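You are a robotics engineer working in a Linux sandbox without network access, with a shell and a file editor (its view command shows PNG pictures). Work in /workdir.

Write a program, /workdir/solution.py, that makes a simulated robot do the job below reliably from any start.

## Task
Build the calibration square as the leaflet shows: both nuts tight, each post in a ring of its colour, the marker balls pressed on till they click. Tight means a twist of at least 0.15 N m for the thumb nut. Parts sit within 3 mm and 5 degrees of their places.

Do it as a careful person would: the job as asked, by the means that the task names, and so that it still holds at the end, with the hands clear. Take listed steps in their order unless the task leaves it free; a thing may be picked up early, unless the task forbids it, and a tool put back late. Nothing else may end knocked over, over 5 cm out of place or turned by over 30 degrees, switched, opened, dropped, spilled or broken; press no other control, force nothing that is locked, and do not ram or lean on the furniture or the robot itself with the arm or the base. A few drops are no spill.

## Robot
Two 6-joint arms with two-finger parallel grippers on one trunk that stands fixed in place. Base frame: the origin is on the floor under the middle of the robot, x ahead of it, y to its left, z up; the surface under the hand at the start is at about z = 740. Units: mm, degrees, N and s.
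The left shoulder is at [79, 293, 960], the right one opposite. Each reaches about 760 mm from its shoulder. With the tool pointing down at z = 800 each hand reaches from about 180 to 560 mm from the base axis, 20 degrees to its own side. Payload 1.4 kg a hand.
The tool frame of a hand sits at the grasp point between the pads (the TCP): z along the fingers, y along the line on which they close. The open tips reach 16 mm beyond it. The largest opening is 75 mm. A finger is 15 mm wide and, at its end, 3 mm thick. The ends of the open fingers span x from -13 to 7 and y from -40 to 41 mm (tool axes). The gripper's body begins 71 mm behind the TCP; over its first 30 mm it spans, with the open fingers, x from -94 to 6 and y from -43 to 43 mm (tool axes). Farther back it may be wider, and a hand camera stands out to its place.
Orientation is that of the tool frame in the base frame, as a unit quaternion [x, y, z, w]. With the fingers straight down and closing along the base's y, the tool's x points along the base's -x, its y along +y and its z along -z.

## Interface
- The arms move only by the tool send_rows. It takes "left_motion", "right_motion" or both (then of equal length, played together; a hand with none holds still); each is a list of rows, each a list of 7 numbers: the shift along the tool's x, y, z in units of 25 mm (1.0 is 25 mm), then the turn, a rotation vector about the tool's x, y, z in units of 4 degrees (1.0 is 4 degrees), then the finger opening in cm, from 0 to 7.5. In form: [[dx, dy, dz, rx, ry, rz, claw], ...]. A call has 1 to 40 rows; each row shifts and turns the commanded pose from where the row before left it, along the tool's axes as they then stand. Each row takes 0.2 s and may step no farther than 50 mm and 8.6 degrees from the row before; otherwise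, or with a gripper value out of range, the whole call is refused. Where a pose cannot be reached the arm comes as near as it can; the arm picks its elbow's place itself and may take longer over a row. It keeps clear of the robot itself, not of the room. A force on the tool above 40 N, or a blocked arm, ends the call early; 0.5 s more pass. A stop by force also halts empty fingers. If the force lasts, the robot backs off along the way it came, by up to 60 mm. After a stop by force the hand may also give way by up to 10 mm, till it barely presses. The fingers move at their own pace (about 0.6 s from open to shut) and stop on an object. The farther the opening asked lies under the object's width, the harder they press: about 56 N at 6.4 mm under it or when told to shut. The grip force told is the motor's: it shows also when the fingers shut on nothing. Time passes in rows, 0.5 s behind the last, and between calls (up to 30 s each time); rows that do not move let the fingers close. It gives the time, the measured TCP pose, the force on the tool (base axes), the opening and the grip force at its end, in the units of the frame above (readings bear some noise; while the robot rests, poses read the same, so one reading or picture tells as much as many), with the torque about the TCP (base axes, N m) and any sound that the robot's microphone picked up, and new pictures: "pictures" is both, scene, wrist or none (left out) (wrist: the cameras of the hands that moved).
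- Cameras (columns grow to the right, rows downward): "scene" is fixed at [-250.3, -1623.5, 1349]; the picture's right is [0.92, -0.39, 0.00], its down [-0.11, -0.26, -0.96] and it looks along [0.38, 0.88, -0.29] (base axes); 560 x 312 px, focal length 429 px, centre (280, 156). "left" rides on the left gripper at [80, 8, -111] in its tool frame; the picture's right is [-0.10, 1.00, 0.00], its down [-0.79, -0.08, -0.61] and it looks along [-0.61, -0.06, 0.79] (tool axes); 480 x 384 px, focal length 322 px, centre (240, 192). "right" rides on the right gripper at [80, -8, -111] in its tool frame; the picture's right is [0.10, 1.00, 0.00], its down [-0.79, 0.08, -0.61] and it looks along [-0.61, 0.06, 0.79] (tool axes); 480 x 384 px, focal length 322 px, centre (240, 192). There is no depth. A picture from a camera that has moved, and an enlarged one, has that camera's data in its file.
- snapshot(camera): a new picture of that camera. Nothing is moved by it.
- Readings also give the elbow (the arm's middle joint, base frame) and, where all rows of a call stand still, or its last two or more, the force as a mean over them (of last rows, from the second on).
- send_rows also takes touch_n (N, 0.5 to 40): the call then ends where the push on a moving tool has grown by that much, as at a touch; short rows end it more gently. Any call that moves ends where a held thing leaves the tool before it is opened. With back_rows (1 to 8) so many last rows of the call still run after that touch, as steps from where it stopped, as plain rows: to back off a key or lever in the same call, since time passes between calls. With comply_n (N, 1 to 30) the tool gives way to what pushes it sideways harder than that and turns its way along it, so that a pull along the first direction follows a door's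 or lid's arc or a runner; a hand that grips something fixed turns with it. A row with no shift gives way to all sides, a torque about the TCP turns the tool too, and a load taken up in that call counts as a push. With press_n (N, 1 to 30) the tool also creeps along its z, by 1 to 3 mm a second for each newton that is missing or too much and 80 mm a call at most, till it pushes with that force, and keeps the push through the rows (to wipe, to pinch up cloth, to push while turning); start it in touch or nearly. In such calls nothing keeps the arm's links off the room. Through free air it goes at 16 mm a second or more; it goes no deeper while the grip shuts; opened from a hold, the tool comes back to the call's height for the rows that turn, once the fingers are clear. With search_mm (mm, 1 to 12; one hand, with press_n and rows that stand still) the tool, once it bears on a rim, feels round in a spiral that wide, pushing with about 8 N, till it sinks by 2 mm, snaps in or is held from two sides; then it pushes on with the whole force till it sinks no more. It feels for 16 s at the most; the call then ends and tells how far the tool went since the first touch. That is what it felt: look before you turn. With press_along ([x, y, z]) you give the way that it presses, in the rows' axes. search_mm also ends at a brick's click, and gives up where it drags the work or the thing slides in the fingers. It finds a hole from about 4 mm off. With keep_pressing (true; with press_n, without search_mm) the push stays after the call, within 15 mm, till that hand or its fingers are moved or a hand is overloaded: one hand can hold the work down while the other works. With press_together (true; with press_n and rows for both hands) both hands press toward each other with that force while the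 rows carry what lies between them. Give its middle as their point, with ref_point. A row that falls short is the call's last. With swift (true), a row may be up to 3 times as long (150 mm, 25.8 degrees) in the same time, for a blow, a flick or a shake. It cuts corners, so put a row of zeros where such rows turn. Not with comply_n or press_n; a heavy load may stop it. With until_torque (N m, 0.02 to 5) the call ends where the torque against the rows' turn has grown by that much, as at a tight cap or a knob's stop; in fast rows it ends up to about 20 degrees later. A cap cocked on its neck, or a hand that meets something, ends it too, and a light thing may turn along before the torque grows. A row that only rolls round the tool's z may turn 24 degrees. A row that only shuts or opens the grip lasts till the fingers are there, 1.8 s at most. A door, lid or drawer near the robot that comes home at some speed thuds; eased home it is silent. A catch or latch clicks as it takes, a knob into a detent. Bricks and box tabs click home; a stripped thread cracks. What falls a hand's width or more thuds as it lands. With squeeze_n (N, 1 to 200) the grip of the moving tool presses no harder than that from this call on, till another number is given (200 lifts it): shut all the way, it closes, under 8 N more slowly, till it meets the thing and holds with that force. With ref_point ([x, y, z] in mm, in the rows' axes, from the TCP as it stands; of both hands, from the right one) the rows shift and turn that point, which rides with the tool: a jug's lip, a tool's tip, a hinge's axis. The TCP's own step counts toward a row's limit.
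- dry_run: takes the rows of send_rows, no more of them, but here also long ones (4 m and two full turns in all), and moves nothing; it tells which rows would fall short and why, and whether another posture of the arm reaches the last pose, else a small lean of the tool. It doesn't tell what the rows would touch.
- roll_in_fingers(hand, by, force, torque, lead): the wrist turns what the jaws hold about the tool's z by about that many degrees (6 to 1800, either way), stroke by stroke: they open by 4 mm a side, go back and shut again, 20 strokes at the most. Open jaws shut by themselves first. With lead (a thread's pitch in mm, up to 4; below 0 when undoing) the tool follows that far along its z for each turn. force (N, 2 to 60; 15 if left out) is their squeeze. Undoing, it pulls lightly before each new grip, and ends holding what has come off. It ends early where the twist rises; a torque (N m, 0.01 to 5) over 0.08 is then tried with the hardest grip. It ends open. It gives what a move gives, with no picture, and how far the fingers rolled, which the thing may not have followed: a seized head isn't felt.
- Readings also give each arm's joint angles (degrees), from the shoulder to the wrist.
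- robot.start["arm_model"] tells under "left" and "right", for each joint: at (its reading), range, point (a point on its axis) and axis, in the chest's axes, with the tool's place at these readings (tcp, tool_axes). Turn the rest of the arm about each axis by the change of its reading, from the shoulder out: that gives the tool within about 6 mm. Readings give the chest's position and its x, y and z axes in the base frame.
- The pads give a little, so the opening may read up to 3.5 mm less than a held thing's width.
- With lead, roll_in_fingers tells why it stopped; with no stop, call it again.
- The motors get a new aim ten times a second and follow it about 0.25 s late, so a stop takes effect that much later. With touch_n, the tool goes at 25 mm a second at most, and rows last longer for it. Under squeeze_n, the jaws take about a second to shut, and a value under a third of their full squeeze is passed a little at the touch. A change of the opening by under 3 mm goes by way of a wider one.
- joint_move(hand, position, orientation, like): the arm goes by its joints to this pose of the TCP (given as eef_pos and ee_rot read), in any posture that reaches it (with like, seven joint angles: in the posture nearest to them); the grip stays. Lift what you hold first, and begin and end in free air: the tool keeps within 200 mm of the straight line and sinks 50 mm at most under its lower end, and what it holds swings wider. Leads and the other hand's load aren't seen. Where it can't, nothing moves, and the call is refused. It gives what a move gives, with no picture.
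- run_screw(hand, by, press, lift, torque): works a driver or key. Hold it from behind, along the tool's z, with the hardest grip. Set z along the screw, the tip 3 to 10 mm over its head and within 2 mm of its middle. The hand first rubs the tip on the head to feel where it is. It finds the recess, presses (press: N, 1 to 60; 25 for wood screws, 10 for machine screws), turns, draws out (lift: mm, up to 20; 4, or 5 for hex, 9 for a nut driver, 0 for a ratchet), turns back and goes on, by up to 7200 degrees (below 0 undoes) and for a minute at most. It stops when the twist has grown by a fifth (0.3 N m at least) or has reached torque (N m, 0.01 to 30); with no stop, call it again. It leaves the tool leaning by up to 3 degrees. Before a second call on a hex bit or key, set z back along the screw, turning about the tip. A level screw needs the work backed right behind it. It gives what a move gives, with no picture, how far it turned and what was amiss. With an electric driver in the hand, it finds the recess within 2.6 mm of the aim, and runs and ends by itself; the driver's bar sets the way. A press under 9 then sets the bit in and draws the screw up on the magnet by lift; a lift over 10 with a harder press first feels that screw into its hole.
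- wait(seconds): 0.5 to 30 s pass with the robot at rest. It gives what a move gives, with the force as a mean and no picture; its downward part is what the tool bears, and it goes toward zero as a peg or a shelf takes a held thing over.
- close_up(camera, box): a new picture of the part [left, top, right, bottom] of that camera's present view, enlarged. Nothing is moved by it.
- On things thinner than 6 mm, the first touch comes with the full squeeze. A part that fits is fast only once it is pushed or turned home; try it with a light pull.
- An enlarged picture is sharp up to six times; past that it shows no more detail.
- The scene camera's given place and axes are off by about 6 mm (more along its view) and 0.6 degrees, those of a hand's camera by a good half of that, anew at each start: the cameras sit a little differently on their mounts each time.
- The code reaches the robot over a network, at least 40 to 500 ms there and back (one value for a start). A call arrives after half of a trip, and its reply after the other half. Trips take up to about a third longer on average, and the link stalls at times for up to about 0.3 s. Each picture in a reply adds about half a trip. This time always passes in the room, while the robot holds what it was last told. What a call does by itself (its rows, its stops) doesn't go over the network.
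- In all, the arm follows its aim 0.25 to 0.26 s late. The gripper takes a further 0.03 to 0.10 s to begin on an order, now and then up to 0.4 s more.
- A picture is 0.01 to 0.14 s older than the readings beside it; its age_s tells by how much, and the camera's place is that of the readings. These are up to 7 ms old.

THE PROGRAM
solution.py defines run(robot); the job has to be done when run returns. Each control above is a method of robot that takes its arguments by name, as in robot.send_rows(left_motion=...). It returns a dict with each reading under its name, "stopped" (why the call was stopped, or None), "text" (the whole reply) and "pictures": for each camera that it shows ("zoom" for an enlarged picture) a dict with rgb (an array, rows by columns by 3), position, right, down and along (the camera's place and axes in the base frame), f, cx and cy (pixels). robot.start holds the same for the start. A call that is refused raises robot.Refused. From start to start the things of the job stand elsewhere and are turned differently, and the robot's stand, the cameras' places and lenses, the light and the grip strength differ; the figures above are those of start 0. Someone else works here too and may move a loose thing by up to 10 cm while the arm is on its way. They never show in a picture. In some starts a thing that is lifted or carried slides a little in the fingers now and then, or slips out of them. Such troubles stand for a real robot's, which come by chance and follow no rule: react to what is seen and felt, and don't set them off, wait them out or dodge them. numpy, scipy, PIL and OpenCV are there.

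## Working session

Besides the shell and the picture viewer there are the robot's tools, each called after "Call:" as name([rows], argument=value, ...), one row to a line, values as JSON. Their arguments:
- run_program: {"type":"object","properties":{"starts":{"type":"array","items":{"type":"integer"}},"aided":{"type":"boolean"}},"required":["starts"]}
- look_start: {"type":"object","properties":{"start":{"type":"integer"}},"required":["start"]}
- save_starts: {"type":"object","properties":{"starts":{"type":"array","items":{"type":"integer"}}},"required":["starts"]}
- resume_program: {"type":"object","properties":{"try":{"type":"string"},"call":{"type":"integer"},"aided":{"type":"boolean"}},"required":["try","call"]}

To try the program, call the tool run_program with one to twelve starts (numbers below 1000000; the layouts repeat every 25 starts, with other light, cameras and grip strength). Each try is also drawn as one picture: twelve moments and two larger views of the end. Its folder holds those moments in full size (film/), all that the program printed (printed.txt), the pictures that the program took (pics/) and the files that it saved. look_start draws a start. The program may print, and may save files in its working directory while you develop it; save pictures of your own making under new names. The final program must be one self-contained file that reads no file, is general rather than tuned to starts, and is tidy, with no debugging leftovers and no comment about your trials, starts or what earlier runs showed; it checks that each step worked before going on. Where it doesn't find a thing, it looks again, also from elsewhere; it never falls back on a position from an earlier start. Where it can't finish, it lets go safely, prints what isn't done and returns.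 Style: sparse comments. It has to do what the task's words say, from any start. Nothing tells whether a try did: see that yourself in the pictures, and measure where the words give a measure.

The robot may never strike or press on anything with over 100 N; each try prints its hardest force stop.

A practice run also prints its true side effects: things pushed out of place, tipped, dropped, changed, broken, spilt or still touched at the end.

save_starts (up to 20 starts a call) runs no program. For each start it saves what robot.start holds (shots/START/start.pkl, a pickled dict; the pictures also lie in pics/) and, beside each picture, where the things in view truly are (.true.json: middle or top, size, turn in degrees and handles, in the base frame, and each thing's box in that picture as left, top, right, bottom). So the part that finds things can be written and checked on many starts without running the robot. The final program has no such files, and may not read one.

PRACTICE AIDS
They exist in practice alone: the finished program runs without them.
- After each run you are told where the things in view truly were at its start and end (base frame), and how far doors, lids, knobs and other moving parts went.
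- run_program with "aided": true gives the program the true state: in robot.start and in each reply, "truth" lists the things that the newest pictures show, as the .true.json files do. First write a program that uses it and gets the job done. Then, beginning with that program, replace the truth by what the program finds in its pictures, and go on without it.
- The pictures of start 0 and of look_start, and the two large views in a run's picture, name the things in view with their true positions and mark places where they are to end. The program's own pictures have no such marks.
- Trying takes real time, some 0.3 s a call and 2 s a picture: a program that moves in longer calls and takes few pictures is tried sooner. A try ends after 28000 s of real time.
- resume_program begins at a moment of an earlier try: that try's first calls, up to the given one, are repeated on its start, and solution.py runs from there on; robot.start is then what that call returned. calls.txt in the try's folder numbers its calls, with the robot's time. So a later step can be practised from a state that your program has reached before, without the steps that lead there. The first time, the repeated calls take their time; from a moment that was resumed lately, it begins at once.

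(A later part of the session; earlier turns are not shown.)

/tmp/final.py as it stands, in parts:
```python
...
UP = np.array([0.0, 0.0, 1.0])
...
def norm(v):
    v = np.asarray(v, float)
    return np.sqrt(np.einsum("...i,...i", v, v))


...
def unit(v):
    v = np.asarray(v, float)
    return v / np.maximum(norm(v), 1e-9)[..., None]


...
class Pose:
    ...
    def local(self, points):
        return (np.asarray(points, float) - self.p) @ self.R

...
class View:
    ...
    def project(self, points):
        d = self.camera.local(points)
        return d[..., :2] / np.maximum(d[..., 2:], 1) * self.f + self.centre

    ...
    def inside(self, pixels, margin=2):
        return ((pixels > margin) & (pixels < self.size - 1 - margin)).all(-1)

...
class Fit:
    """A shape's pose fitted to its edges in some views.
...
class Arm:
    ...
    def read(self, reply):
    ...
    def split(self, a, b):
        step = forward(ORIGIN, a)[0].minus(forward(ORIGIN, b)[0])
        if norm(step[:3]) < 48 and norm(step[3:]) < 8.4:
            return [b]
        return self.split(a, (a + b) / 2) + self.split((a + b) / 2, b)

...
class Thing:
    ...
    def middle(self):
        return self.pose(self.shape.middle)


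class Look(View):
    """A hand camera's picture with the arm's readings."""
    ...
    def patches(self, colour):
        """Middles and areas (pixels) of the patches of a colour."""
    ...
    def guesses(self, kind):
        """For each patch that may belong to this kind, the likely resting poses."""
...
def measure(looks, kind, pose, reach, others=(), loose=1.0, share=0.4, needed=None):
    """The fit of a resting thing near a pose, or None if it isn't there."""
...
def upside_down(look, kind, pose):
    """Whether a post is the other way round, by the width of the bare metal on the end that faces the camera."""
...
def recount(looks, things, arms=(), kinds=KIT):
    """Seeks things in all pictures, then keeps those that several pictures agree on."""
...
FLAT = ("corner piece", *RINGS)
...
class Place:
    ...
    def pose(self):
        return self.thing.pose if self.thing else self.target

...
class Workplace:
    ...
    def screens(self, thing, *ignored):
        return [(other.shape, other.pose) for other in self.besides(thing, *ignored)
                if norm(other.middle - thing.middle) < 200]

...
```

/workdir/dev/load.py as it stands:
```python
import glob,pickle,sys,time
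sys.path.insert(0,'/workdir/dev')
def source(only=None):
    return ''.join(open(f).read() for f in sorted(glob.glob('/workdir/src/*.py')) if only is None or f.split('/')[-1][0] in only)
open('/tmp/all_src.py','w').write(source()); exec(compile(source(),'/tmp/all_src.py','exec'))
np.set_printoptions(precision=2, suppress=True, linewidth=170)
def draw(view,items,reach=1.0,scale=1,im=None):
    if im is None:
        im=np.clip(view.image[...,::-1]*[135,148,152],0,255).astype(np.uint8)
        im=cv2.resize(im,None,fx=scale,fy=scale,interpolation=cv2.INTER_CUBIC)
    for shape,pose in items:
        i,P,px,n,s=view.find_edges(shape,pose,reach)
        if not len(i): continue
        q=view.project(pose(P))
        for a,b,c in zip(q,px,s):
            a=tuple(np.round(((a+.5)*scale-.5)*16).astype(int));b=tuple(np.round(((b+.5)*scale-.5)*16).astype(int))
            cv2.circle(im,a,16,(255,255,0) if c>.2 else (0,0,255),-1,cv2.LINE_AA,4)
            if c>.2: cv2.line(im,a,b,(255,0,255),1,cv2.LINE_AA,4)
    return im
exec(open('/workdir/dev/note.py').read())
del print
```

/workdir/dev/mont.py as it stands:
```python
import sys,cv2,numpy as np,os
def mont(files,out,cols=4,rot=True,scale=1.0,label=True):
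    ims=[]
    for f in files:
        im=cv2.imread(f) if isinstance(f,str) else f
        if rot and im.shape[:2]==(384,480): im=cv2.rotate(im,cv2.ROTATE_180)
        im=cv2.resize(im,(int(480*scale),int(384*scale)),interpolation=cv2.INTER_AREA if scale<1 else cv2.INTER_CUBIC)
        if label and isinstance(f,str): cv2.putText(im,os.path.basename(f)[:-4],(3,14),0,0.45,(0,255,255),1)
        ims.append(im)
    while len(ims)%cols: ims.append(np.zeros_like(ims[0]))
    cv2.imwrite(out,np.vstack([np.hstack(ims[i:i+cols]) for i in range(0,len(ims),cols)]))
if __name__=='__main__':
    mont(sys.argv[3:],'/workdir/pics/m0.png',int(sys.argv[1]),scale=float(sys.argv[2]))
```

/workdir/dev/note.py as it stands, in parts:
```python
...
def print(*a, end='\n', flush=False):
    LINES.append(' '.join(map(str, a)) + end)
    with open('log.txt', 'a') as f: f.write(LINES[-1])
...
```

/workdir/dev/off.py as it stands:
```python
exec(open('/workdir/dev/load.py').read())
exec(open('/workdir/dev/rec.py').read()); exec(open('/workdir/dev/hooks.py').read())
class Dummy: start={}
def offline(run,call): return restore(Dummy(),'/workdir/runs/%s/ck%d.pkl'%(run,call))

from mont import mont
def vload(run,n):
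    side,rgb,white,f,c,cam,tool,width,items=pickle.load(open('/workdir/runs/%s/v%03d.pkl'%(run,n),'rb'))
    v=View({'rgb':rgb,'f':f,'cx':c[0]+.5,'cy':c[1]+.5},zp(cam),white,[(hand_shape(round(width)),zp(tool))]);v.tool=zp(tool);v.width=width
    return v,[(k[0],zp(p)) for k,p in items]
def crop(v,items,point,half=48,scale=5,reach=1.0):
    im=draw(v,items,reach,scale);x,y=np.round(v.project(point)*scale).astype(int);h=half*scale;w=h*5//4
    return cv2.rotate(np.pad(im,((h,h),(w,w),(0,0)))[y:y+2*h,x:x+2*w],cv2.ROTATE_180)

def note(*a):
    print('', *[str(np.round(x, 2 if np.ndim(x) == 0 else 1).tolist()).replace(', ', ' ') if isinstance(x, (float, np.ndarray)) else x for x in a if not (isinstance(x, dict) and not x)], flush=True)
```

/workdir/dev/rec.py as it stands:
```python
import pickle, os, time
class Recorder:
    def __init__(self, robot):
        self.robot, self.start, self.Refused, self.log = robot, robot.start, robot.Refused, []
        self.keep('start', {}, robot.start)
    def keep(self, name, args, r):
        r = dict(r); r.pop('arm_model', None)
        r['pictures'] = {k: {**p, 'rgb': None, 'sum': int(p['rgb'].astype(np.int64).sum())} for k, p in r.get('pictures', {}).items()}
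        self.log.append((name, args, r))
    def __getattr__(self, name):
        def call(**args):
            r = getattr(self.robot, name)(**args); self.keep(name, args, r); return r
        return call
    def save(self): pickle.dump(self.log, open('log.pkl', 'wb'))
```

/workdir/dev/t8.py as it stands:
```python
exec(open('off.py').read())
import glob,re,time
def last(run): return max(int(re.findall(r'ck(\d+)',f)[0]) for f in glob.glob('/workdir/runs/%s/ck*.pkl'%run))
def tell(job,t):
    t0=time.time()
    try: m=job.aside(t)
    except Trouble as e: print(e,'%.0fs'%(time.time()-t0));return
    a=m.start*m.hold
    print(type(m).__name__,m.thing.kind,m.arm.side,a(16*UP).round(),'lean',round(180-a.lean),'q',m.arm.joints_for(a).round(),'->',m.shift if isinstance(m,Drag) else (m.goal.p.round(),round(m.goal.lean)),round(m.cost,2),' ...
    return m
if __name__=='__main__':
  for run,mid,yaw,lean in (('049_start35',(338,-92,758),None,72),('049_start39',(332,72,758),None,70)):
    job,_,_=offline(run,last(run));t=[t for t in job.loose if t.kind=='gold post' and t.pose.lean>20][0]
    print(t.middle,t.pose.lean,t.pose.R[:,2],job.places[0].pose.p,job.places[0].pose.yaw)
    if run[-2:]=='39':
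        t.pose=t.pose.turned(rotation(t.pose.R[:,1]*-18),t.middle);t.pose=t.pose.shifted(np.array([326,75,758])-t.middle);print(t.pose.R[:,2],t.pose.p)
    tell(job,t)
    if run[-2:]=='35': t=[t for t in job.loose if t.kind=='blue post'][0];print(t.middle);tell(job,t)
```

```bash
cd /workdir; cat src/k_inspect.py
```

```text
# ---------------------------------------------------------------- looking at the square

def offset(thing, pose, other):
    """Shift of the thing's middle and turn between two of its poses."""
    centre = Pose(thing.shape.middle)
    return (without_spin(thing, pose, other) * centre).minus(other * centre)


class Inspection(Workplace):
    """Keeps track of the square and of what sits on it."""

    def move_along(self, place, change):
        for other in self.places:
            if other.thing and place.carries(other):
                other.thing.pose = (change * other.thing.pose).trued

    def fit_flat(self, look, place):
        """A flat part's pose in a picture, or None."""
        thing = place.thing
        for reach in (4, 10, 22):
            fit = Fit([look], thing.shape, thing.pose, [1.5 * reach, 1.5 * reach, 0.5, 0.1, 0.1, reach / 2], reach,
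                      self.screens(thing, look.arm.held))
            if fit.support > 0.55 + reach / 200 and fit.count >= 30:
                note("flat", thing.kind, offset(thing, fit.pose, thing.pose), fit.support, fit.count)
                return fit.pose
        note("no flat", thing.kind, fit.support, fit.count)
        return None

    def keep_up(self, place, pose):
        """Moves the square to where one of its flat parts is seen. An arm turns by itself until its nut is tight."""
        change = Pose.flat(*pose.p[:2], pose.yaw) * place.pose.inverse
        if place.carrier and not any(other.tight for other in self.places if other.carrier is place):
            pivot = place.pose(((DOWEL + STUD) / 2, 0, 0))
            shift = Pose(change(pivot) - pivot)
            self.move_along(place, shift.inverse * change)
            change = shift
        self.move_along(self.places[0], change)

    def see_target(self, look, place):
        """Where a picture shows a place to be."""
        base, post = place.base, place.carrier.thing
        seen = self.fit_flat(look, base)
        if seen is None:
            raise Lost(base.thing)
        self.keep_up(base, seen)
        error = seen * base.pose.inverse
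        if place.carrier is base:
            return error * place.target
        fit = Fit([look], SEATED[post.kind], error * place.carrier.target, [0.7, 0.7, 0.3, 0.3, 0.3, 0.1], 3,
                  [(shape, error * pose) for shape, pose in self.screens(post, look.arm.held)])
        note("post", offset(post, fit.pose, error * post.pose), fit.support, fit.count)
        if fit.support < 0.4:
            raise Lost(post)
        return fit.pose * place.offset

    def anchored(self, looks, place):
        """The looks that show a flat part, each set true to that part."""
        kept = []
        for look in map(copy.copy, looks):
            seen = self.fit_flat(look, place)
            if seen:
                if not kept:
                    self.keep_up(place, seen)
                error = place.pose * seen.inverse
                look.camera, look.screens = error * look.camera, [(shape, error * pose) for shape, pose in look.screens]
                kept.append(look)
        return kept

    def arm_sits(self, looks, place):
        offs = [place.target.inverse * pose for look in self.anchored(looks, place.carrier)
                for pose in [self.fit_flat(look, place)] if pose]
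        if not offs:
            return False
        pivot = np.array([(DOWEL + STUD) / 2, 0, 0])
        shift, skew = np.median([off(pivot) - pivot for off in offs], 0), np.median([off.yaw for off in offs])
        note("skew", shift, np.array([off.yaw for off in offs]))
        self.move_along(place, place.target.turned(rz(skew), place.target(pivot)) * place.pose.inverse)
        return norm(shift[:2]) < 2.5 and abs(skew) < 4

    def sits(self, looks, place):
        """Whether a part is seen in its place."""
        thing = place.thing
        if thing.kind in RINGS:
            return self.arm_sits(looks, place)
        looks = [look for look in looks if look.inside(look.project(thing.middle))]
        looks, target = self.anchored(looks, place.base), place.target
        if thing.kind == "nut":
            target = Pose(target.p * [1, 1, 0] + thing.pose.p[2] * UP)
        fit = Fit(looks, SEATED[thing.kind], target, [1, 1, 3, 2, 2, 2], 4, self.screens(thing))
        off = offset(thing, fit.pose, target)
        note("sits", thing.kind, off, fit.support, fit.count)
        if fit.support < 0.5 or norm(off[:2]) > 2.5 or abs(off[2]) > 2.5 or norm(off[3:]) > 5:
            return False
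        thing.pose = target.raised(off[2] * (thing.kind == "nut"))
        return True

    def take_off(self, place):
        """Counts a part, and all that it carries, as loose again."""
        note("take off", place.kind)
        for other in self.places:
            if other.thing and place.carries(other):
                other.thing.doubtful, other.thing, other.tight = True, None, False

    def find_square(self):
        """Seeks the square by one of its arms. False if it has none yet."""
        for place in self.places[1:3]:
            if place.thing:
                found = self.seek(place.kind, place.thing.middle, [other.thing for other in self.places])
                self.move_along(self.places[0], found.pose * place.pose.inverse)
                return True
        return False

    def confirm(self, place, seen):
        """Looks for a part in its place: in the pictures seen so far, then in new ones."""
        for count in (0, 2, 4):
            point = place.pose((STUD, 0, DECK)) if place.kind in RINGS else place.thing.middle
            seen += [(point, look) for look in self.views_of(point, count, 250 - 15 * count)]
            looks = [look for other, look in seen if norm(point - other) < 75][-max(count, 2):]
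            if looks and (self.sits(looks, place) if place.carrier else self.anchored(looks, place)):
                place.thing.doubtful = False
                return True
        for look in looks: show(look, [(SEATED[p.kind], p.pose) for p in self.places if p.thing])
        return False

    def inspect(self, places):
        """Looks whether parts of the square sit in their places, and takes the others off the list."""
        seen = []
        for place in places:
            balls = [other for other in self.places if other.carrier is place and other.kind == "ball" and other.thing]
            if not place.thing or any(self.confirm(other, seen) for other in balls + [place]):
                if place.thing:
                    place.thing.doubtful = False
                continue
            base = place.base if place.carrier else place
            if self.anchored([look for _, look in seen[-4:]], base) or not self.find_square() or not self.confirm(place, []):
                self.take_off(place)
```

```bash
cd /workdir; sed -n '224,240p;262,286p;923,945p' runs/051_start52/log.txt | cut -c1-140; cd dev; cat > t10.py <<'E'
exec(open('off.py').read())
import sys
from PIL import Image
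ims=[]
for a in sys.argv[1:]:
    run,n=a.split(':')
    v,items=vload(run,int(n))
    k,p=items[0]
    ims.append(crop(v,[],p(30*UP),half=60,scale=3))
rows=[np.hstack(ims[i:i+3]+[ims[0]*0]*(3-len(ims[i:i+3]))) for i in range(0,len(ims),3)]
cv2.imwrite('/workdir/pics/m0.png',np.vstack(rows))
E
grep -o "\[v[0-9]*\] seen" /workdir/runs/051_start52/log.txt | wc -l
```

```text
[v48][ck638 1481s] MOVE blue post right aside [449.8 -153.4 746.5] [360.0 -468.5 746.5] 0.51 6.0
[v49] seen [0.2 0.2 -0.0 0.0 -0.0 0.2] 0.99 96
 stub 3.704711 False
 TROUBLE: the blue post lies the other way round 
[ck643 1505s] MOVE blue post right place [509.9 -152.4 746.5] [511.6 -102.8 749.0] 2.53 39.0
[v50] seen [0.5 -0.9 0.1 0.0 -0.0 -0.0] 1.0 101
 stub 3.8602974 True
 closed 11.3 [1.4 0.2 0.7]
[ck650 1523s] grip [0.9 0.4 0.5 0.1 -0.6 0.1] 0.58 15
[v51] REGRIP [7.6 0.3 3.2 0.0 19.8 0.0] 0.69
 grip [0.7 0.1 0.4 0.0 -0.6 0.0] 0.52 13
 flat long arm [-0.1 0.3 0.0 -0.0 -0.0 0.3] 0.84 275
[v52]   hover 0 [0.1 0.4 1.0]
 0.2,0.0,10.5 0.0,0.3,10.0  pushed 8 [0.1 -2.1 7.9] [-1.5 0.2 7.0]
 0.3,1.0,10.0  pushed 8 [0.4 -1.1 7.8] [0.7 0.2 8.8]
 0.4,1.1,10.2   sunk [0.8 0.2 -0.0] [0.5 -0.6 4.5]
 grip [0.9 -0.4 0.6 -0.1 -0.8 -0.0] 0.46 13
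 flat long arm [-0.3 -0.3 0.4 0.0 0.0 -0.1] 0.6 201
 sits blue post [0.0 0.0 0.0 0.0 0.0 0.0] 0.0 0
[v58][v59][v60][v61] flat long arm [0.0 -0.0 0.0 -0.0 0.0 0.0] 0.92 223
 flat long arm [0.4 0.3 0.1 0.0 0.0 -0.1] 0.79 173
 flat long arm [-0.2 -1.1 0.1 0.0 0.0 -0.1] 0.69 250
 flat long arm [-0.3 -0.3 0.4 0.0 0.0 -0.1] 0.6 201
 take off blue post
 triangulated 3 [493.6 -49.2 747.3] 90.1
 triangulated 3 [493.6 -49.2 747.2] 90.12
 triangulated 3 [493.6 -49.2 747.3] 90.13
 found blue post [489.4 -77.4 746.5] 171.82 90.0 2
[ck707 1644s] MOVE blue post left place [489.4 -77.4 746.5] [511.1 -100.9 749.0] 3.21 39.0
[v62] seen [1.1 0.4 0.1 0.0 -0.0 -0.2] 0.98 99
 stub 0.010674015 True
   again [3.7 -3.5 -3.1]
 closed 11.6 [1.8 -1.0 -0.1]
[ck715 1667s] grip [0.5 0.1 0.3 -0.0 -0.0 0.0] 0.88 22
 flat long arm [-1.5 -0.2 -1.1 0.0 0.1 0.0] 0.7 131
[v63]   hover 3 [-0.3 0.3 -0.6]
 -0.2,0.6,7.4 -0.7,1.0,1.2 1.4,-1.3,1.0   sunk [-0.4 -0.4 -0.1] [-2.7 0.4 3.3]
 flat long arm [1.1 -1.6 -0.4 -0.0 0.1 0.2] 0.75 120
 sits blue post [0.7 0.3 1.8 0.2 -0.0 0.0] 0.95 69
[v64][ck727 1694s] MOVE ball right place [533.0 -510.9 740.0] [310.7 -102.7 821.0] 0.11 0.0
[v65] seen [1.4 -1.4 -0.0 -0.0 0.0 0.0] 0.92 78
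 closed 18.8 [0.8 -2.4 2.5]
 take off blue post
 triangulated 3 [536.0 -97.6 768.5] 90.38
 triangulated 3 [536.0 -97.5 768.5] 90.38
 triangulated 3 [536.0 -97.5 768.5] 90.49
 found blue post [509.4 -107.6 768.8] -72.66 90.49 5
[ck1951 4157s] MOVE blue post right aside [509.4 -107.6 768.8] [380.0 -211.5 746.5] 3.8 19.31
[v235] seen [-3.3 -0.3 -0.0 -0.0 0.0 -0.6] 0.89 87
 stub 5.0493608 False
 TROUBLE: the blue post lies the other way round 
[ck1956 4190s] MOVE blue post right aside [562.3 -87.0 768.2] [394.2 -235.3 746.5] 3.21 19.31
[v236] seen [-0.7 -0.5 -0.0 -0.0 0.0 -0.2] 0.85 86
 stub 5.1418486 True
 closed 11.2 [0.7 -0.3 0.6]
[ck1961 4213s] grip [0.1 0.1 0.2 0.0 0.6 0.1] 0.87 20
[v237]   hover 0 [0.3 -0.4 -0.2]
 left at [1.5 2.7 0.5 -0.1 0.1 0.2] 0.87 88
[v238][ck1968 4228s] MOVE blue post right place [396.3 -232.7 746.5] [513.0 -101.3 749.0] 2.13 48.0
[v239] seen [0.5 0.6 0.0 -0.0 0.0 -0.1] 1.0 97
 stub 5.396546 True
 closed 11.3 [-0.0 1.2 -0.1]
[ck1975 4251s] grip [0.3 0.4 0.2 0.1 -0.2 0.1] 0.7 23
 flat long arm [-0.8 -0.8 0.2 0.0 0.0 0.1] 0.74 208
[v240]   hover 2 [0.2 0.2 1.4]
44
```

```bash
cd /workdir/dev; python t10.py 051_start52:49 051_start52:50 051_start52:51 051_start52:62 051_start52:235 051_start52:239; grep -h "stub" ../runs/05[01]_*/log.txt | awk '{printf "%.1f%s ", $2, substr($3,1,1)}'
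```

```text
8.7F 0.0T 8.8F 5.8T 5.4T 5.8T 4.2F 5.4F 5.5F 5.4F 5.4F 5.6F 5.4F 5.5F 5.5F 5.6F 5.4F 5.1T 0.0T 6.5T 5.4T 0.0F 8.7T 4.7F 0.0T 8.5T 7.9T 4.5F 0.0T 4.6T 8.7T 7.7T 0.0T 8.7F 0.0F 6.0T 5.5T 5.7T 5.1T 2.1T 5.1T 3.7F 3.9T 0.0T 5.0F 5.1T 5.4T 6.2F 0.0T 8.5F 0.0T 6.5F 6.4T 6.0F 3.8T 4.6T 5.4T 5.9F 0.0F 0.0F 6.2T 5.6T 
```

View /workdir/pics/m0.png

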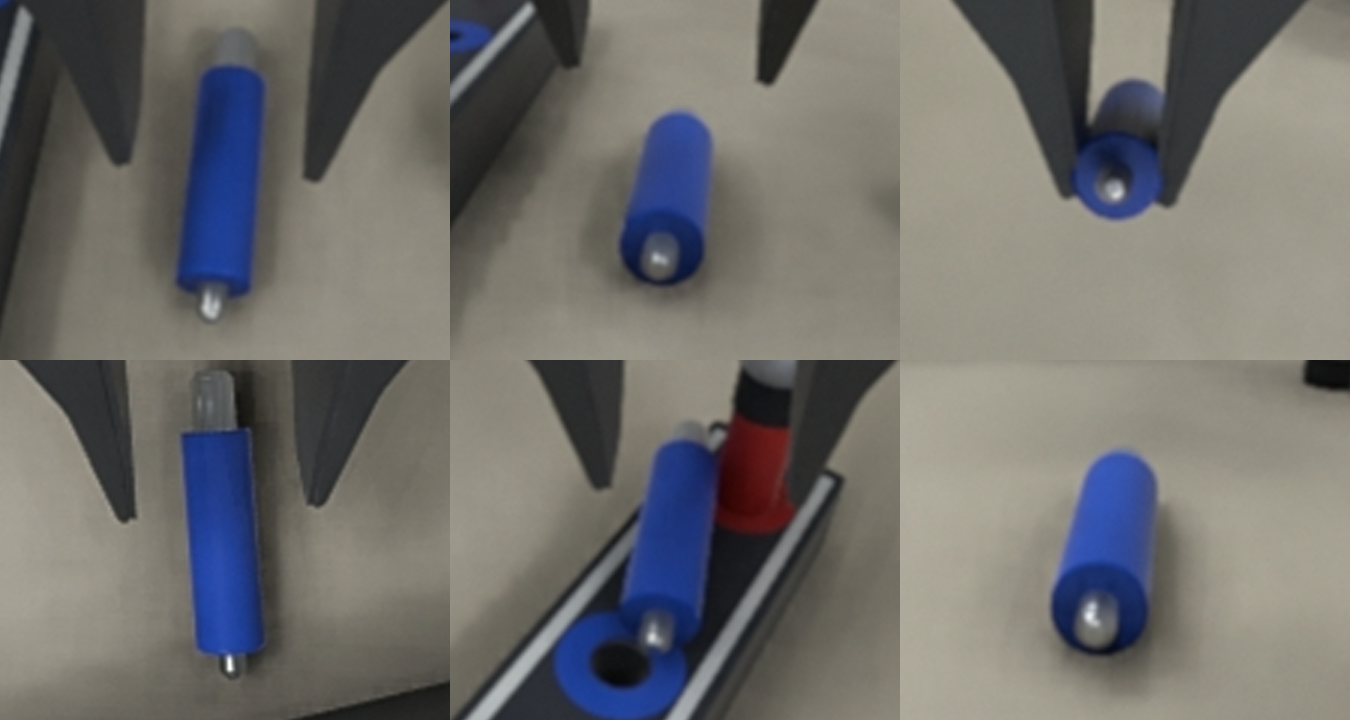

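```bash
cd /workdir; cat dev/surv.py | head -30; cat src/f_arm.py; ls runs/051_start41/pics | sed -n '150,156p'
```

```text
from replay import *
from mont import mont
from det1 import report
def pic(f):
    p=json.load(open(f[:-3]+'json'));p['rgb']=cv2.imread(f)[...,::-1].copy();return p
def get(run):
    """looks of the survey of any run, from its pictures"""
    d=f'/workdir/runs/{run}/pics/';start=pickle.load(open('/workdir/shots/0/start.pkl','rb'))
    class R: pass
    R.start=start;arms={s:Arm(R,s) for s in('left','right')};looks=[]
    for s,a in arms.items(): a.white=table_colour(pic(d+f'000_{s}.png')['rgb']);a.width=0
    for f in sorted(glob.glob(d+'*.png'),key=lambda f:int(os.path.basename(f).split('_')[0]))[3:27]:
        side=f.split('_')[-1][:-4];arm=arms[side];p=pic(f);q0=arm.q
        cam=Pose(p['position'],Rotation.from_matrix(np.array([p['right'],p['down'],p['along']]).T).as_matrix())
        arm.q=inverse(arm.base,cam*arm.mount.inverse);arm.slack=np.sign(arm.q[0]-q0[0]) if abs(arm.q[0]-q0[0])>.3 else arm.slack
        looks.append(Look(arm,{'pictures':{side:p}}))
    return list(arms.values()),looks
def show(bench,things):
    im=np.dstack([np.clip(bench.room*3,0,255)]*3).astype(np.uint8);im[~bench.top]=(60,0,0)
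    for p in bench.points: im[bench.cells(p)]=(0,min(255,int(p[2]-740)),255)
    im[bench.covered(things,0)]=(0,200,0)
    return cv2.resize(im[::-1,::-1],None,fx=2,fy=2,interpolation=0)
if __name__=='__main__':
    for run in sys.argv[1:]:
        arms,looks=get(run);t0=time.time();balance(looks);things=find_things(arms,looks);t1=time.time();bench=Bench(looks,things)
        print(run,'%.0f %.1f'%(t1-t0,time.time()-t1),len(bench.points));report(int(run.split('start')[1]),things)
        cv2.imwrite(f'/tmp/b_{run}.png',show(bench,things))
        for t in things: t.sightings=[]
        pickle.dump(([a.errors for a in arms],[(t.kind,t.pose.p,t.pose.R) for t in things],bench.__dict__),open(f'/workdir/dev/cache_{run.split("start")[1]}.pkl','wb'))


# ---------------------------------------------------------------- one arm

def finger_solids(side, width):
    def section(z, back, front, thick, thin):
        return [(x, side * (width / 2 + y), z) for x, y in ((back, 0), (front, 0), (front, thick), (back, thin))]
    kink = section(-8, -26, 6.5, 7, 5)
    return [Solid(section(16, -4.5, 6, 2.7, 2.7) + kink, None),
            Solid(kink + section(-45, -66, 7, 22.5, 12) + section(-72, -94, 7, 25, 20), None)]


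@functools.lru_cache(maxsize=None)
def hand_shape(width):
    return Shape(finger_solids(1, width) + finger_solids(-1, width) + [box(-94, 7, 50, -98, -65, None)])


WRIST_SHAPE = Shape([Cylinder(34, -250, -95, None, (-44, 0)), box(-20, 104, 22, -138, -102, None)])


def eased(a, b, count):
    t = np.arange(1, count + 1) / count
    return list(a + (b - a) * (0.4 * t + 0.6 * t * t * (3 - 2 * t))[:, None])


class Arm:
    """Moves in the joints' readings; errors tell how the true arm differs from them."""

    # joint offsets, sag, shift and tilt of the base, shift and turn of the camera, play of the turret
    USUAL = np.r_[0, 0.3, 0.4, 0, 0, 0, 0, 0.5, 0, 1.15, 0.85, -0.1, 0, 0, 0, 0, -0.9, 0, np.zeros(6), -0.11]
    SPREAD = np.r_[0.3, 0.5, 0.6, 3, 2, 3.5, 0.01, 0.3, 0.3, 0.4, 0.4, 0.15, 12, 6, 4, 0.2, 0.3, 0.01,
                   4, 4, 5, 0.3, 0.3, 0.3, 0.04]
    FRICTION = np.array([0.2, 0.6, 0.38, 0.27, 0.4, 0.3])
    STIFFNESS = np.array([80, 80, 80, 10, 10, 10.0])

    def __init__(self, robot, side):
        self.robot, self.side, self.sign = robot, side, 1 if side == "left" else -1
        self.base = np.array([60.0, 300 * self.sign, 960])
        self.errors = self.USUAL.copy()
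        self.held, self.grip, self.clicked, self.failed_at = None, None, False, []
        self.bias, self.trials = np.zeros(6), 0
        self.read(robot.start)
        self.turret, self.slack = self.q[0], 0.0
        self.aim, self.command, self.opening = self.q, forward(self.base, self.q)[0], self.width
        picture = robot.start["pictures"][side]
        axes = np.array([picture["right"], picture["down"], picture["along"]]).T
        self.mount = self.command.inverse * Pose(picture["position"], Rotation.from_matrix(axes).as_matrix())
        self.white, self.lens = table_colour(picture["rgb"]), {**picture, "rgb": np.zeros_like(picture["rgb"])}

    def read(self, reply):
        def reading(name):
            return np.array(reply[f"{self.side}_{name}"], float)
        j = reading("joint angles")
        q = np.array([-self.sign * j[0], j[1], j[3], j[4], self.sign * (90 - j[5]), -self.sign * j[6]])
        told = Pose(reading("eef_pos"), Rotation.from_quat(reading("ee_rot")).as_matrix())
        weights = np.repeat([10, 20], 3)
        q += np.linalg.lstsq(np.vstack([jacobian(self.base, q) * weights[:, None], 30 * np.eye(6)]),
                             np.r_[told.minus(forward(self.base, q)[0]) * weights, np.zeros(6)], rcond=None)[0]
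        self.q, self.width, self.reply = q, float(reading("width")), reply
        self.force, self.moment = reading("ft_force"), reading("moment")
        self.clicked |= any(sound in str(reply.get("heard")) for sound in ("snap", "click"))
        if reply.get("heard"): note("HEARD", reply["heard"])

    def bend(self, q, slack, errors):
        return errors[:6] + errors[6:12] * gravity_levers(q) + np.eye(6)[0] * errors[24] * slack

    def stand(self, errors):
        return Pose(self.base + errors[12:15], rotation(errors[15:18]))

    def tool_at(self, q, slack=0.0, errors=None):
        errors = self.errors if errors is None else errors
        return self.stand(errors) * forward(ORIGIN, q + self.bend(q, slack, errors))[0]

    def eye(self, errors=None):
        return self.mount.nudged((self.errors if errors is None else errors)[18:24])

    @property
    def tool(self):
        return self.tool_at(self.q, self.slack)

    def share_seen(self, tool, thing):
        """How much of a thing's edges the camera would see from a pose of the tool."""
        screens = [(hand_shape(round(self.width)), tool)] + ([(self.held.shape, tool * self.grip)] if self.held else [])
        view = View(self.lens, tool * self.eye(), 1, screens)
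        points, *_, keep = thing.shape.edges(thing.pose.local(view.camera.p))
        return view.sees(thing.pose(points[keep])).mean()

    def joints_for(self, tool, slack=0.0, margin=0.0):
        q = inverse(ORIGIN, self.stand(self.errors).inverse * tool, margin >= 0)
        if q is None:
            return None
        q = q - self.bend(q, slack, self.errors)
        return q if np.all((q > LOWEST + margin) & (q < HIGHEST - margin)) else None

    def must_reach(self, tool, slack=0.0):
        q = self.joints_for(tool, slack, -2)
        if q is None:
            raise Trouble("out of reach")
        return q

    def split(self, a, b):
        step = forward(ORIGIN, a)[0].minus(forward(ORIGIN, b)[0])
        if norm(step[:3]) < 48 and norm(step[3:]) < 8.4:
            return [b]
        return self.split(a, (a + b) / 2) + self.split((a + b) / 2, b)

    def follow(self, path, opening=None, picture=False, **options):
        """Sends the joints' aims, one row each."""
        self.opening = self.opening if opening is None else opening
        path = [q for a, b in zip([self.aim, *path], path) for q in self.split(a, b)]
        for first in range(0, len(path), 40):
            rows, command = [], self.command
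            for q in path[first:first + 40]:
                step = command.inverse * forward(self.base, q)[0]
                shift, turn = step.p.round(1), turn_of(step.R).round(2)
                command = command * Pose(shift, rotation(turn))
                moved = np.clip(self.turret, q[0] - 0.35, q[0] + 0.35) - self.turret
                self.turret, self.slack = self.turret + moved, np.clip(self.slack + moved / 0.12, -1, 1)
                rows.append([*(shift / 25).tolist(), *(turn / 4).tolist(), float(np.clip(self.opening / 10, 0, 7.5))])
            shown = "wrist" if picture and first + 40 >= len(path) else "none"
            reply = self.robot.send_rows(**{self.side + "_motion": rows}, pictures=shown, **options)
            self.command, self.aim = command, q
            self.read(reply)
            if reply["stopped"] or any("reach" in key for key in reply):
                self.resume()
                raise Stopped(reply["stopped"] or "out of reach")
        return reply

    def resume(self):
        """Sets the aim to where the arm stands."""
        self.aim, self.command = self.q, forward(self.base, self.q)[0]
        self.read(self.robot.joint_move(hand=self.side, position=self.command.p.tolist(),
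                                        orientation=Rotation.from_matrix(self.command.R).as_quat().tolist(),
                                        like=list(self.reply[self.side + "_joint angles"])))

    def rows_between(self, a, b, speed=150.0):
        step = forward(ORIGIN, a)[0].minus(forward(ORIGIN, b)[0])
        turn = max(np.abs(b - a).max(), norm(step[3:]), 0.75 * np.abs((b - a) @ TURNS).sum())
        sweep = max(norm(step[:3]), 6.5 * abs(b[0] - a[0]))
        return eased(a, b, int(max(sweep / speed * 5, turn / 6)) + 1)

    def through(self, stops, speed=150.0):
        stops = [self.aim, *stops]
        return [q for a, b in zip(stops, stops[1:]) for q in self.rows_between(a, b, speed)]

    def set_opening(self, opening, **options):
        return self.follow([self.aim] * 2, opening, **options)

    def yielding(self, q, downward, point=ORIGIN):
        """How far the joints give way to a downward force on a point of the tool."""
        levers = np.degrees(jacobian(self.base, q, forward(self.base, q)[0](point))[2])
        return -np.degrees(levers * downward / 1000 / self.STIFFNESS)

    def sag(self, q):
        weight, centre = WEIGHT.get(self.held and self.held.kind, (0, None))
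        return self.yielding(q, weight, self.grip(centre)) if weight else 0.0

    def line(self, start, by, pace=8.0):
        """The joints along a straight shift, in rows of about pace mm."""
        return np.array([self.must_reach(start.shifted(shift), 1)
                         for shift in [ORIGIN] + eased(ORIGIN, by, int(norm(by) / pace) + 3)])

    def glide(self, stops, opening=None, speed=150.0, picture=False):
        self.bias, self.trials = np.zeros(6), 0
        path = self.through([q - self.sag(q) for q in stops], speed)
        return self.follow(path + path[-1:] * picture, opening, picture)

    def approach(self, tool, rise, opening=None, picture=False):
        """Comes down on a pose with each joint moving one known way, and learns from what is left over."""
        line = self.line(tool.raised(rise), -rise * UP)
        travel = line[-1] - line[0]
        way = np.where(np.abs(travel) > 0.3, np.sign(travel), 1)
        aims = line + way * self.FRICTION + self.bias - self.sag(line[-1])
        start = aims[0] - way * (2 * self.FRICTION + np.maximum(0.8 - np.abs(travel), 0))
        reply = self.follow(self.through([start]) + [start, aims[0], *aims, aims[-1]], opening, picture)
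        self.trials += 1
        self.bias = self.bias + np.clip(line[-1] - self.q, -2, 2) / min(self.trials, 2.5)
        return reply

    def relax(self):
        return self.follow(self.through([self.q]) + [self.q])

    def lift(self, height, picture=False):
        line = self.line(self.tool, height * UP, 10.0)
        travel = line[-1] - line[0]
        aims = line + np.sign(travel) * (np.abs(travel) > 0.3) * self.FRICTION - self.sag(line[-1])
        return self.follow(self.through([aims[0]]) + [*aims[1:], aims[-1]], picture=picture)

    def track(self, line, downward=0.0, creep=0.05):
        """Aims for a curved path, each joint's led by its friction."""
        line = np.array(line)
        way = np.clip(np.gradient(line, axis=0) / creep, -1, 1)
        return list(line + way * self.FRICTION + [self.yielding(q, downward) for q in line])
1043_right.png
1044_right.json
1044_right.png
1045_right.json
1045_right.png
1046_right.json
1046_right.png
```

```bash
cd /workdir/dev; cat > t11.py <<'E'
exec(open('t8.py').read().split("if __name__")[0])
import json,os
def pic(f):
    p=json.load(open(f[:-3]+'json'));p['rgb']=cv2.imread(f)[...,::-1].copy();return p
def looks_after(job,run,call,n):
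    log=pickle.load(open('/workdir/runs/%s/log.pkl'%run,'rb'));out=[]
    files={}
    for f in glob.glob('/workdir/runs/%s/pics/*.png'%run):
        if int(os.path.basename(f).split('_')[0])>call-60: files[f]=None
    want=[(r,s) for _,_,r in log[call:] for s in r['pictures']][:n]
    for f in sorted(files,key=lambda f:int(os.path.basename(f).split('_')[0])):
        p=pic(f);t=int(p['rgb'].astype(np.int64).sum())
        for r,s in want:
            if r['pictures'][s]['sum']==t:
                arm=job.arms[s=='right'];arm.read(r);out.append(Look(arm,{'pictures':{s:p}}))
        if len(out)==len(want): break
    return out
if __name__=='__main__':
    job,move,_=offline('051_start41',590);thing=move.thing
    for a in job.arms:a.held=None
    looks=looks_after(job,'051_start41',594,8);print(len(looks))
    pickle.dump(0,open('/tmp/x','wb'))
    ims=[crop(v,[],np.array([326,-178,761.]),half=70,scale=2) for v in looks if v.inside(v.project(np.array([326,-178,761.])))][:6]
    rows=[np.hstack(ims[i:i+3]+[ims[0]*0]*(3-len(ims[i:i+3]))) for i in range(0,len(ims),3)]
    cv2.imwrite('/workdir/pics/m0.png',np.vstack(rows))
    for v in looks:
        v.decks=[t for t in job.things if t.kind in FLAT]
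        print(v.arm.side,[(p.round(),int(a)) for p,a in v.patches('gold')],[[(p(41*UP).round(),round(Fit([v],thing.shape,p,[6,6,6,1,1,15],3).support,2)) for p in poses] for poses in v.guesses('gold post') if poses])
E
python t11.py
```

```text
8
right [(array([ 12., 250.]), 1317), (array([ 42., 368.]), 455)] []
right [(array([430., 229.]), 1823), (array([450., 308.]), 423)] []
right [(array([219., 105.]), 395), (array([388., 302.]), 896), (array([421., 339.]), 1020)] []
right [(array([229., 139.]), 1147), (array([169., 110.]), 19), (array([146., 246.]), 118), (array([330., 264.]), 94), (array([148., 261.]), 18), (array([417., 298.]), 83), (array([469., 342.]), 95), (array([423., 365.]), 35), (array([463., 382.]), 17)] [[(array([ 465., -500.,  788.]), np.float64(0.99)), (array([ 460., -531.,  754.]), np.float64(0.75)), (array([ 460., -531.,  754.]), np.float64(0.73))]]
right [(array([105.,  29.]), 25), (array([161.,  77.]), 1151), (array([110., 206.]), 1399), (array([142., 289.]), 289), (array([343., 315.]), 22)] [[(array([ 463., -501.,  788.]), np.float64(0.97)), (array([ 459., -525.,  754.]), np.float64(0.5)), (array([ 459., -525.,  754.]), np.float64(0.51))]]
right [(array([274.,  28.]), 1303)] [[(array([ 467., -501.,  788.]), np.float64(0.97)), (array([ 476., -488.,  754.]), np.float64(0.28)), (array([ 476., -488.,  754.]), np.float64(0.31))]]
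right [(array([451., 204.]), 938), (array([402., 211.]), 36), (array([ 70., 267.]), 21), (array([ 56., 332.]), 989)] [[(array([ 332., -151.,  746.]), np.float64(0.73)), (array([ 332., -151.,  746.]), np.float64(0.73))], [(array([ 468., -502.,  788.]), 0.0), (array([ 512., -528.,  746.]), 0.0), (array([ 512., -528.,  746.]), 0.0)]]
right [(array([359., 274.]), 539)] [[(array([ 470., -502.,  788.]), np.float64(1.0))]]
```

View /workdir/pics/m0.png

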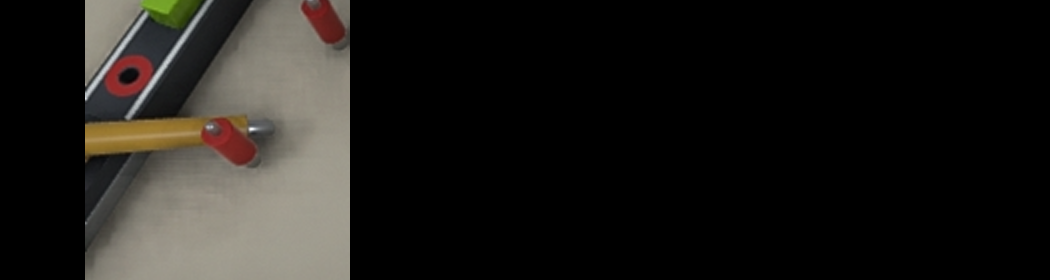

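```bash
cd /workdir/dev; cat > t12.py <<'E'
exec(open('t11.py').read().split("if __name__=='__main__':\n    job,move")[0])
job,move,_=offline('051_start41',590);thing=move.thing
for a in job.arms:a.held=None
P=np.array([324,-178,761.])+[3,2,0]
looks=[v for v in looks_after(job,'051_start41',594,42) if v.inside(v.project(P))];print(len(looks))
ims=[crop(v,[],P,half=70,scale=2) for v in looks][:9]
rows=[np.hstack(ims[i:i+3]+[ims[0]*0]*(3-len(ims[i:i+3]))) for i in range(0,len(ims),3)]
cv2.imwrite('/workdir/pics/m0.png',np.vstack(rows))
for v in looks:
    v.decks=[t for t in job.things if t.kind in FLAT]
    print(v.arm.side,[(p.round(),int(a)) for p,a in v.patches('gold') if norm(p-v.project(P))<60],[[(p(41*UP).round(),round(p.lean),round(Fit([v],thing.shape,p,[6,6,6,1,1,15],3).support,2)) for p in poses] for poses in v.guesses('gold post') if poses and norm(poses[0].p-P)<90])
for i in range(len(looks)-1):
    T=recount(looks[i:i+2],[],kinds=['gold post']);print(i,[(t.middle.round(),round(t.pose.lean),len(t.sightings)) for t in T])
T=recount(looks,[],kinds=['gold post']);print([(t.middle.round(),round(t.pose.lean),len(t.sightings)) for t in T])
E
python t12.py
```

```text
8
right [(array([451., 204.]), 938), (array([402., 211.]), 36)] [[(array([ 332., -151.,  746.]), 90, np.float64(0.73)), (array([ 332., -151.,  746.]), 90, np.float64(0.73))]]
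right [(array([217., 188.]), 230), (array([286., 200.]), 814)] [[(array([ 312., -139.,  781.]), 0, 0.0), (array([ 305., -146.,  801.]), 0, 0.0)]]
left [(array([280.,  90.]), 1961)] [[(array([ 319., -142.,  781.]), 0, 0.0), (array([ 319., -128.,  801.]), 0, 0.0), (array([ 319., -161.,  754.]), 90, 0.0), (array([ 319., -161.,  754.]), 90, 0.0), (array([ 319., -152.,  766.]), 90, 0.0), (array([ 319., -152.,  766.]), 90, 0.0)]]
right [(array([28., 55.]), 2369)] [[(array([ 317., -168.,  754.]), 90, np.float64(0.2)), (array([ 317., -168.,  754.]), 90, np.float64(0.2))]]
left [] []
right [(array([418., 319.]), 1503)] []
left [(array([ 91., 271.]), 300)] [[(array([ 263., -104.,  754.]), 90, 0.0), (array([ 263., -104.,  754.]), 90, 0.0), (array([276., -80., 766.]), 90, 0.0), (array([276., -80., 766.]), 90, 0.0)], [(array([ 309., -182.,  754.]), 90, np.float64(0.44)), (array([ 309., -182.,  754.]), 90, np.float64(0.41)), (array([ 320., -154.,  766.]), 90, np.float64(0.4)), (array([ 320., -154.,  766.]), 90, np.float64(0.43))]]
left [(array([ 74., 290.]), 26), (array([ 19., 311.]), 124), (array([ 29., 323.]), 90), (array([ 39., 375.]), 81), (array([  8., 368.]), 46)] [[(array([ 330., -189.,  754.]), 90, 0.0), (array([ 330., -189.,  754.]), 90, 0.0), (array([ 319., -140.,  766.]), 90, 0.0), (array([ 319., -140.,  766.]), 90, 0.0)]]
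0 [(array([ 331., -148.,  747.]), 90, 1)]
1 [(array([ 472., -530.,  780.]), 0, 1)]
2 [(array([ 472., -530.,  780.]), 0, 1)]
3 []
4 []
5 []
6 []
[(array([ 472., -530.,  780.]), 0, 1), (array([ 331., -148.,  747.]), 90, 1)]
```

View /workdir/pics/m0.png

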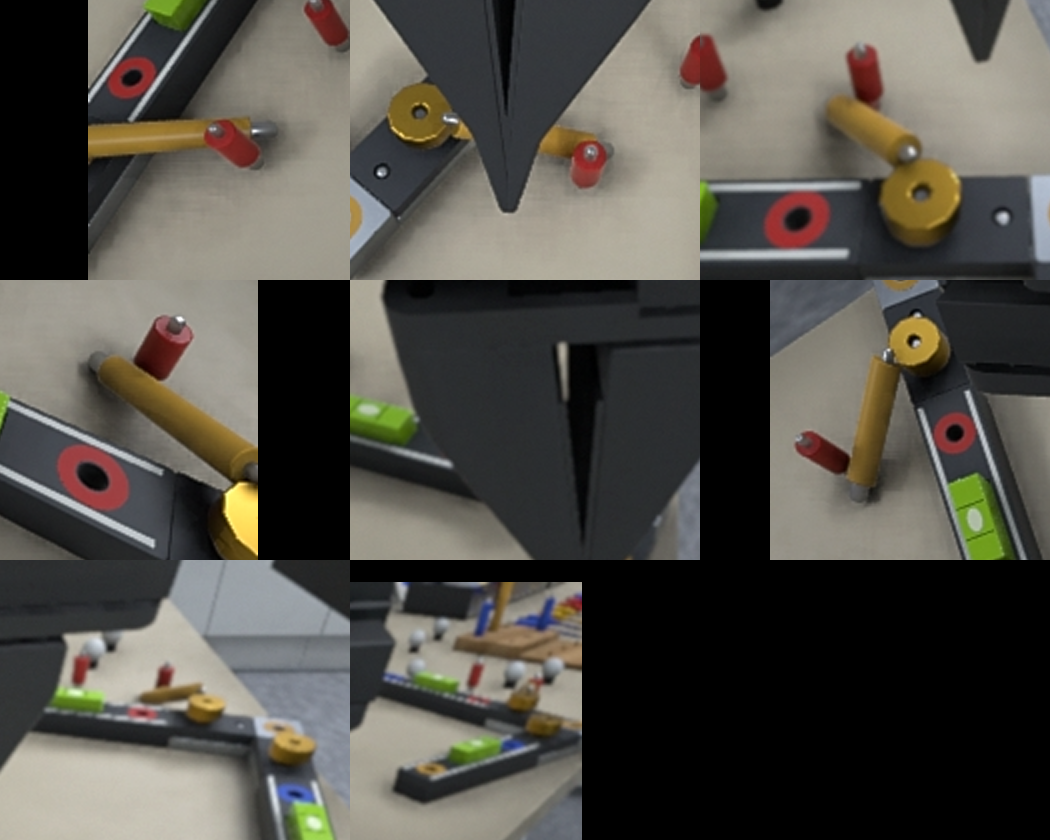

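```bash
cd /workdir/dev; cat > t13.py <<'E'
exec(open('t11.py').read().split("if __name__=='__main__':\n    job,move")[0])
ims=[]
for f in sorted(glob.glob('/workdir/runs/051_*/log.txt')):
    run=f.split('/')[-2];log=None
    for kind,x,y,ck in re.findall(r'found (\w+ post) \[(\S+) (\S+) \S+\] \S+ 90\.\d+ \d+\n\[ck(\d+)',open(f).read()):
        ck=int(ck);job,_,_=offline(run,ck);log=log or pickle.load(open('/workdir/runs/%s/log.pkl'%run,'rb'))
        t=min(job.loose,key=lambda t:norm(t.pose.p[:2]-[float(x),float(y)]))
        calls=[i for i in range(ck+1) if log[i][2]['pictures']][-3:]
        out=[]
        for v in looks_after(job,run,calls[0],3):
            fit=measure([v],t.kind,t.pose,5,job.screens(t),0.15)
            if fit:
                got=[];note=lambda *a:got.append(a);upside_down(v,t.kind,fit.pose)
                ray=unit(fit.pose.local(v.camera.p)-t.shape.middle)
                out.append('%.1f%s ax%.2f'%(got[0][1],'T' if got[0][2] else 'F',abs(ray[2])))
        print(run,kind,out)
E
python t13.py
```

```text
051_start52 blue post ['0.1F ax0.11', '5.6F ax0.66']
051_start52 blue post ['0.4F ax0.07', '3.1F ax0.36', '5.2T ax0.47']
051_start52 blue post ['4.7F ax0.02', '5.4F ax0.33', '5.2F ax0.33']
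051_start58 red post ['0.0T ax0.01', '6.5F ax0.55', '5.4F ax0.47']
051_start61 red post ['6.5F ax0.71', '0.3F ax0.15', '4.9F ax0.35']
051_start61 gold post ['0.3T ax0.31', '6.3F ax0.44', '4.9T ax0.45']
051_start63 red post ['0.2T ax0.01', '6.5F ax0.65', '0.5T ax0.15']
051_start63 red post ['0.3T ax0.20', '7.4F ax0.48', '4.4T ax0.37']
051_start64 red post ['0.0F ax0.13', '0.0F ax0.09', '6.8F ax0.66']
051_start64 red post ['0.6T ax0.09', '3.8F ax0.37', '5.8F ax0.63']
051_start64 red post ['6.6F ax0.20', '6.1T ax0.54', '5.7T ax0.46']
```

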